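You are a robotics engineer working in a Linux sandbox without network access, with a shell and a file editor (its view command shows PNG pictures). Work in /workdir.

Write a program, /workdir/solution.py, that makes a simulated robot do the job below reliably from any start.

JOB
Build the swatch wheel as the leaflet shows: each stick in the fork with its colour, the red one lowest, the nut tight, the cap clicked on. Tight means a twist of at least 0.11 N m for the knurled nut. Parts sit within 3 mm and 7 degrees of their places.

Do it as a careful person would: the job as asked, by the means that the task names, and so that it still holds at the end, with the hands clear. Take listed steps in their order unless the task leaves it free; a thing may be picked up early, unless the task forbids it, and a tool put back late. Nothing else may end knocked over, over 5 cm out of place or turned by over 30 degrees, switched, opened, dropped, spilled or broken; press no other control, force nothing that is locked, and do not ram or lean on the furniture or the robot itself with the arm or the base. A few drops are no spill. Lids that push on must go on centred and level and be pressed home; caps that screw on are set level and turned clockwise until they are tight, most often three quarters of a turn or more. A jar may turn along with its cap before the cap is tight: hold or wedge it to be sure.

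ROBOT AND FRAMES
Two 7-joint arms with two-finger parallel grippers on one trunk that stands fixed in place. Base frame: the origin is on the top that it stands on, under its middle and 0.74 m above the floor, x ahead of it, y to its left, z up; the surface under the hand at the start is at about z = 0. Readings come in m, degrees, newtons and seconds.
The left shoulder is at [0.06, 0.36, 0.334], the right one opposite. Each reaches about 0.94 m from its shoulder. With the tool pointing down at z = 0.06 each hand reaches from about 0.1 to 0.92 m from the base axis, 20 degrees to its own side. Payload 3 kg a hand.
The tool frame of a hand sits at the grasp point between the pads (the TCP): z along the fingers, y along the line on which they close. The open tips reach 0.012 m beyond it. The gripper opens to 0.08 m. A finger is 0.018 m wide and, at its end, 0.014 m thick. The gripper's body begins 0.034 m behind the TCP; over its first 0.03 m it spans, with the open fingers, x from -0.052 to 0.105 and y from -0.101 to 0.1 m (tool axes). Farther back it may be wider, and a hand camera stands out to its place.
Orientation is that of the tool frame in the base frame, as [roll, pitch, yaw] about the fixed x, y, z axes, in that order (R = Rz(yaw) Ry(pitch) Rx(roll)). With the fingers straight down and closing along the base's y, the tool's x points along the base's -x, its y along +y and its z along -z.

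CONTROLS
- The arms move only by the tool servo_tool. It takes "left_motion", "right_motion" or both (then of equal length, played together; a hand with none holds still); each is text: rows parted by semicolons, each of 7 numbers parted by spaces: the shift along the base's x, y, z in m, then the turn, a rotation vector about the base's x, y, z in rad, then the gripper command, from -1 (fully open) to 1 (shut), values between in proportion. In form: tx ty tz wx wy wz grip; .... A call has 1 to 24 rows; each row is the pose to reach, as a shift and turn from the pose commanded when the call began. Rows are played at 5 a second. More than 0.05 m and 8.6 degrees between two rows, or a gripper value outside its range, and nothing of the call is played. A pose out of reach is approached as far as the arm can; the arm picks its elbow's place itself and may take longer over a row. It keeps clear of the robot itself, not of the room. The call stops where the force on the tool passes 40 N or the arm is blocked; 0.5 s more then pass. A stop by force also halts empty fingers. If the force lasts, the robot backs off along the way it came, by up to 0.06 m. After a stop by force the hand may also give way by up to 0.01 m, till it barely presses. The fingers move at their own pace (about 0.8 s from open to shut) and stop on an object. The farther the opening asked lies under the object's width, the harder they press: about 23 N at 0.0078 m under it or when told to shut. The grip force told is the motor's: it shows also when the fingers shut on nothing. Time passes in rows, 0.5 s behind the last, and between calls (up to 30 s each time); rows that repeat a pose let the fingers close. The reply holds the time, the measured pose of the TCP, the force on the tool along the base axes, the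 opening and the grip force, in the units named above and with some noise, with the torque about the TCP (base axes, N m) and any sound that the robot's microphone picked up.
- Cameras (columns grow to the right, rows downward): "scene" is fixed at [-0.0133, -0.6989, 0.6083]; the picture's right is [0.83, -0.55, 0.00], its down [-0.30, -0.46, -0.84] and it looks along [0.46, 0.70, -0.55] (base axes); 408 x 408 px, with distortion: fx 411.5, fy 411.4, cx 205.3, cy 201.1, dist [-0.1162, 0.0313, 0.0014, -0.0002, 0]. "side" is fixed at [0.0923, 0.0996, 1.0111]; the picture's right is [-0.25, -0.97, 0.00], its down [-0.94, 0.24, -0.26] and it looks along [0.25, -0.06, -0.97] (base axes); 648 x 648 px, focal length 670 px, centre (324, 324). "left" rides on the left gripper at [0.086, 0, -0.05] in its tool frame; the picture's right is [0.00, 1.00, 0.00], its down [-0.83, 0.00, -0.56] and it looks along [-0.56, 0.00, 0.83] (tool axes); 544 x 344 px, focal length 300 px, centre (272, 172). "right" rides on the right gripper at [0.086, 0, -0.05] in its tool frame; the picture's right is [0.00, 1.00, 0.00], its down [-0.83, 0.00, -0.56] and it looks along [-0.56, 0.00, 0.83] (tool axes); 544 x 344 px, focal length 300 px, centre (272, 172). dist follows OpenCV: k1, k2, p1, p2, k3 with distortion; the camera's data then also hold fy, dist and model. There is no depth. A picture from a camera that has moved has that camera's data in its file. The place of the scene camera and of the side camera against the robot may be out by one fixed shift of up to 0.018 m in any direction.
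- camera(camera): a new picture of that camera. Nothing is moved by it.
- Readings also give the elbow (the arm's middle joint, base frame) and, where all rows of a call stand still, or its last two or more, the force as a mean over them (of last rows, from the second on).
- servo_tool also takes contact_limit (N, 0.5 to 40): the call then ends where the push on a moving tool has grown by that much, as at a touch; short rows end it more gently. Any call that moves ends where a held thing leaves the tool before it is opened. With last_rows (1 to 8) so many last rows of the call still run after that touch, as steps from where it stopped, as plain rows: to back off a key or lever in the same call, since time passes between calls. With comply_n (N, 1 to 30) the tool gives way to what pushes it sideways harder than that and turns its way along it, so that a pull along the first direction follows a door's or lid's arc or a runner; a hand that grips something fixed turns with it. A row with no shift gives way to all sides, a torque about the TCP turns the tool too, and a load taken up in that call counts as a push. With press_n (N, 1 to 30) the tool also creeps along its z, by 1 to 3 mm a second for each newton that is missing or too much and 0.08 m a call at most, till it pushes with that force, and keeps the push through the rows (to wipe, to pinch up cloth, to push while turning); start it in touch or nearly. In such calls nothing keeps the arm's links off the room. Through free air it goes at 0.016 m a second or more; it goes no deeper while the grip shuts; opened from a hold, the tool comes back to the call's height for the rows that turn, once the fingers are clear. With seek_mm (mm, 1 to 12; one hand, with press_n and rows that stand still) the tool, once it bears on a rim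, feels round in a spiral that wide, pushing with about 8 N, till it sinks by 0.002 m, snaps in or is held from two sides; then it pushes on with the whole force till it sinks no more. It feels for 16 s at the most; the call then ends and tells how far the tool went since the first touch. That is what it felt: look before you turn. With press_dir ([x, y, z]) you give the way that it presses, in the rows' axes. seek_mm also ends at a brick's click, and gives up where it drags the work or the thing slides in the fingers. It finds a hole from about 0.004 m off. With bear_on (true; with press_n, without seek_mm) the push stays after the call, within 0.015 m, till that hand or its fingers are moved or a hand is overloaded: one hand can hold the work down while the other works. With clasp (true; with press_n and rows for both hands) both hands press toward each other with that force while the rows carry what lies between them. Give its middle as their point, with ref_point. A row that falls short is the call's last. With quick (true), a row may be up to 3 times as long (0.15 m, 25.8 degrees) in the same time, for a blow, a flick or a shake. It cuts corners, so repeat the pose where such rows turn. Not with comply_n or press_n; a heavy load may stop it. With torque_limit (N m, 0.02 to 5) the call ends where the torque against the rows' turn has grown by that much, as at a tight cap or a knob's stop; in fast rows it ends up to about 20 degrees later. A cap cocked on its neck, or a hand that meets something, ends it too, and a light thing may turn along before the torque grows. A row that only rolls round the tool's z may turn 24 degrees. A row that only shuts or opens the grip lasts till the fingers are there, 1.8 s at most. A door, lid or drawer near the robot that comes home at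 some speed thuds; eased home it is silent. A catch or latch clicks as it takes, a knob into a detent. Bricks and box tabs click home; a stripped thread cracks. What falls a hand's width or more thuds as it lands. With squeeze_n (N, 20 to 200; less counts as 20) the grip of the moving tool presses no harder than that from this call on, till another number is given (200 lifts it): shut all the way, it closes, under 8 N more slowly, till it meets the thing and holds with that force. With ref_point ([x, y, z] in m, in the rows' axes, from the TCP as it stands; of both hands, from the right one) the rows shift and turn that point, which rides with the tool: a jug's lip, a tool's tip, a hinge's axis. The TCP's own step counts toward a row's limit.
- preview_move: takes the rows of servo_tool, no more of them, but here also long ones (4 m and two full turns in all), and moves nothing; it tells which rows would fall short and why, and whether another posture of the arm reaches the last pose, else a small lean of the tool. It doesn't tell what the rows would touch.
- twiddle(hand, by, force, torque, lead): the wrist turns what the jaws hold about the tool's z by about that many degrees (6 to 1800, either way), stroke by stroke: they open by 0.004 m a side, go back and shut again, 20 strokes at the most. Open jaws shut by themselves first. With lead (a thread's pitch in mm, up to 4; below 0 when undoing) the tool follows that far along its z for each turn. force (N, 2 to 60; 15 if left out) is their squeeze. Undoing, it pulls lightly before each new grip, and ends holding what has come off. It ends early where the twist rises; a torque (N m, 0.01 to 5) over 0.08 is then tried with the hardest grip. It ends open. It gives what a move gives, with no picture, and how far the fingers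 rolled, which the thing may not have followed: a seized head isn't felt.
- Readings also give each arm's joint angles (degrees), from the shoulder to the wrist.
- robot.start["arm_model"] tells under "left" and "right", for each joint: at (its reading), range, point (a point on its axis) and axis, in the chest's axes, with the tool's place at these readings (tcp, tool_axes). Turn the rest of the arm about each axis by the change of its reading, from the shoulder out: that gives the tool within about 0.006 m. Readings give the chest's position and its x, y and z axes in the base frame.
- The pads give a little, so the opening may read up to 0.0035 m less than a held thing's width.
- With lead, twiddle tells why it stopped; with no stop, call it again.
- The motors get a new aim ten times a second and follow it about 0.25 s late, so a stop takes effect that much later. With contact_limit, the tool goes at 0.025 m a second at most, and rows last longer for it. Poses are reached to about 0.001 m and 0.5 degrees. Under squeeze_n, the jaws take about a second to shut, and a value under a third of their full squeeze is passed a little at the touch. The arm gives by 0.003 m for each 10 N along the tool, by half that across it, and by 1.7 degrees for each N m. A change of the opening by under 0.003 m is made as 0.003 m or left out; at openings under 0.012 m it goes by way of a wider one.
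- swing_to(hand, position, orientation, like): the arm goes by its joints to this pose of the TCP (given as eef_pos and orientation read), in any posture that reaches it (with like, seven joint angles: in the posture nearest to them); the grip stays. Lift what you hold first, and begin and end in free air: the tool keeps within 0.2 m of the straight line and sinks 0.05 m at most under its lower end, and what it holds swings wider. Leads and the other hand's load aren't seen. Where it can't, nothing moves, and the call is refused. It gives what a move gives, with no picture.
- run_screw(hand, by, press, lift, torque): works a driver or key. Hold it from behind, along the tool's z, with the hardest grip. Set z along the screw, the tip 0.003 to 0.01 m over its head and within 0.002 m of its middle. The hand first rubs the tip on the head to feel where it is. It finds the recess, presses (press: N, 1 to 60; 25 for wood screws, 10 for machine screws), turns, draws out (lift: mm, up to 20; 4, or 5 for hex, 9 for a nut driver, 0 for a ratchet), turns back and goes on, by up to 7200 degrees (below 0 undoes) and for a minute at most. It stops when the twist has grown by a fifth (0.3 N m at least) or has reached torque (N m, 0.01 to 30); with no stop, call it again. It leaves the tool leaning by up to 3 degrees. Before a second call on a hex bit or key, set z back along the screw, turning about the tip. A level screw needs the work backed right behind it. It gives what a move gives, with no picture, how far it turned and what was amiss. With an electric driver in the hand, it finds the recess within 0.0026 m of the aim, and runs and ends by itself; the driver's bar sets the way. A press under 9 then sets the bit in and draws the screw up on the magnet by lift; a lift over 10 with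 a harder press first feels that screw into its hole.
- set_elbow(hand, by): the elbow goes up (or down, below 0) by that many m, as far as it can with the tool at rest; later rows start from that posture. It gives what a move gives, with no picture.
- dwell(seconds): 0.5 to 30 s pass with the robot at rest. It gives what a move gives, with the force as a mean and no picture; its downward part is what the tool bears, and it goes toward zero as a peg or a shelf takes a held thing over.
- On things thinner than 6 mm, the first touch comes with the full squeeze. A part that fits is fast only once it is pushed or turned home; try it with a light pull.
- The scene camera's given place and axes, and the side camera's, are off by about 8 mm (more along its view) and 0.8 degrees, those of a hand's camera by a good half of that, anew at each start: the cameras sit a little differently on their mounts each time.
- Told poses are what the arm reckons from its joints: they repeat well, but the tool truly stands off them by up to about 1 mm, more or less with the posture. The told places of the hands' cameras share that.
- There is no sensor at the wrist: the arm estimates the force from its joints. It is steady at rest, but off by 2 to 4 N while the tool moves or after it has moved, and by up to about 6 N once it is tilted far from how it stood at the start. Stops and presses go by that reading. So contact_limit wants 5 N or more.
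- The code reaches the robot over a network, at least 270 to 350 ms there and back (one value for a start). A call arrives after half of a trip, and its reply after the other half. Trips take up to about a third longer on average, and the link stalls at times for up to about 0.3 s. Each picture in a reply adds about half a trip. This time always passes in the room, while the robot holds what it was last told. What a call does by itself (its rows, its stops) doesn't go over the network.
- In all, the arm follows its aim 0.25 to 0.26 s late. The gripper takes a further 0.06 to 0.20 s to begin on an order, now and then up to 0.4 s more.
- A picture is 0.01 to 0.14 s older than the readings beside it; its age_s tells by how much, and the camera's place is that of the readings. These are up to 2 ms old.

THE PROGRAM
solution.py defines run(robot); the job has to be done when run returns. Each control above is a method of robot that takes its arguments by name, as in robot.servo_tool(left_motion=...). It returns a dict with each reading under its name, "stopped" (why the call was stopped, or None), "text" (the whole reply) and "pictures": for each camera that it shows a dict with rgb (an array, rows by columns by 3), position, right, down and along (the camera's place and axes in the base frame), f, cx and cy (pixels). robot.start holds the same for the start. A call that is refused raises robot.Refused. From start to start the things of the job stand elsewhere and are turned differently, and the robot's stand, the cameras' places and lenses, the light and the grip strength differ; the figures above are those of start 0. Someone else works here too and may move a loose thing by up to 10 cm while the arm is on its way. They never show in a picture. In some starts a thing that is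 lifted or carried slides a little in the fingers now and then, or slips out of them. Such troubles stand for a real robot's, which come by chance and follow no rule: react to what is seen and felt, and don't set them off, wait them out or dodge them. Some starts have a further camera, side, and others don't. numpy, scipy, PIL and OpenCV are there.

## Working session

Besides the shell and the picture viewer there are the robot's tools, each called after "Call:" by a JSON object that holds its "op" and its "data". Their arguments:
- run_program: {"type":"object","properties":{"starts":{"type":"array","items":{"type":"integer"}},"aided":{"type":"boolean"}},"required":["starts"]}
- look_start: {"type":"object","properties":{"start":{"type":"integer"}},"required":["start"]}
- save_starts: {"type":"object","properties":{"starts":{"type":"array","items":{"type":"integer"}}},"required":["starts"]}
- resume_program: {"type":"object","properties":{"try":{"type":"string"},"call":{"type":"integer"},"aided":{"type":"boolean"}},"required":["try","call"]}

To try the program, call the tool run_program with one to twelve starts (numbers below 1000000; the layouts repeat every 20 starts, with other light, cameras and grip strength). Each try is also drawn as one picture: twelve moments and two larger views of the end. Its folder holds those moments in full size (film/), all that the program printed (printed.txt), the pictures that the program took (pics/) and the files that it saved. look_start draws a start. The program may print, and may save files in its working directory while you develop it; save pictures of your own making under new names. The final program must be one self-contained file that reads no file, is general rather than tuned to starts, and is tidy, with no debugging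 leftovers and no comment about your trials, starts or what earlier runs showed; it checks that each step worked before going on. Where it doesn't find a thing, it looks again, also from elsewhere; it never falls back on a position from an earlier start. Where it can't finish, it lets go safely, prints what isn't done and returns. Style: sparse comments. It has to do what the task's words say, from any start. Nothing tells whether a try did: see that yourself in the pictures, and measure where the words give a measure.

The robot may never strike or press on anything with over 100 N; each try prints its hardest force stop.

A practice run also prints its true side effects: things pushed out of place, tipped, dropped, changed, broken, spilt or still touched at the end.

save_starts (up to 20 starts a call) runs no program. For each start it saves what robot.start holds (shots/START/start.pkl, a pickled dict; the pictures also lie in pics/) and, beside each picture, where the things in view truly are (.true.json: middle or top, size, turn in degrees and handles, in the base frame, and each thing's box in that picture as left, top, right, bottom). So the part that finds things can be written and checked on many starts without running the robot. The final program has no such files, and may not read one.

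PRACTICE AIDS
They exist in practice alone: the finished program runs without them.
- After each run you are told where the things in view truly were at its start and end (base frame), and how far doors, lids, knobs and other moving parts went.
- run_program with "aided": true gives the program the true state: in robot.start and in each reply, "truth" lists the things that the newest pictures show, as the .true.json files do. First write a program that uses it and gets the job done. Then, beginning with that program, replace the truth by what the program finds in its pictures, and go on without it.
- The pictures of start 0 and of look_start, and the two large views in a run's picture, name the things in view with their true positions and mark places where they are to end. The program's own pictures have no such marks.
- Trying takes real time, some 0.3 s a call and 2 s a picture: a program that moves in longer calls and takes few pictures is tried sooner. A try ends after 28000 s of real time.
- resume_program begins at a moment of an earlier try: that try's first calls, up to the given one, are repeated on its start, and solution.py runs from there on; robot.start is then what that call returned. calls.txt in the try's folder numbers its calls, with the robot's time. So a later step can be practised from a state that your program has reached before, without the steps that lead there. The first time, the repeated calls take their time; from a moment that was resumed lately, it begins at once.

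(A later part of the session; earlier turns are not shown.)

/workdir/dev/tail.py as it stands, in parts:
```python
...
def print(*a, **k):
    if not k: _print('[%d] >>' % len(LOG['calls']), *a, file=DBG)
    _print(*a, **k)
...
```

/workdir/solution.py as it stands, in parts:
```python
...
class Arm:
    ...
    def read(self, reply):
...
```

View /workdir/view/a.png

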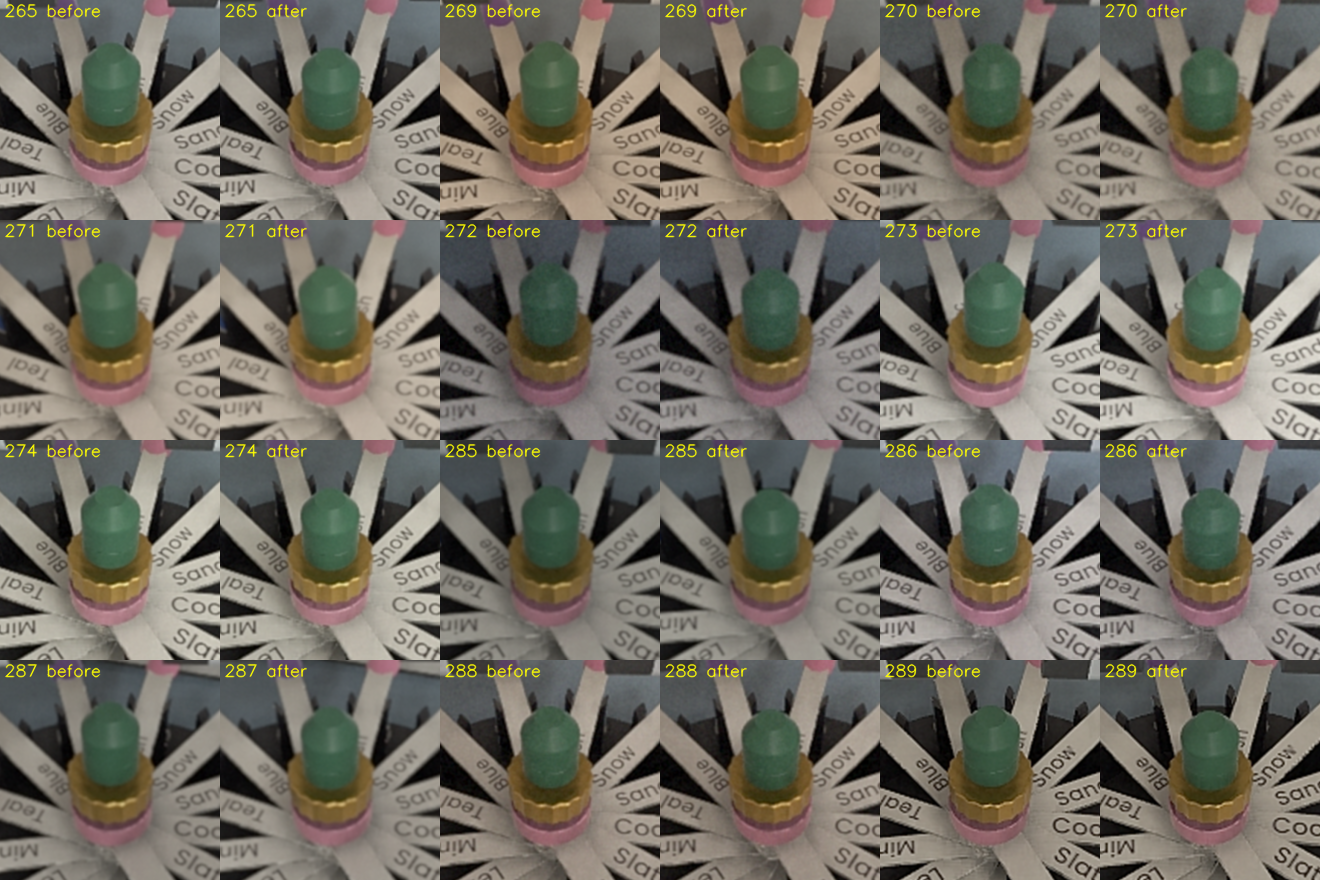

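```bash
cd /workdir && cmp solution.py dev/final_v15.py && echo identical && python3 -c "import ast;ast.parse(open('solution.py').read());print('parses')" && wc -l solution.py && grep -nE "open\(|pickle|truth|np\.load|imread|imwrite" solution.py | head
```

```text
identical
parses
2484 solution.py
```

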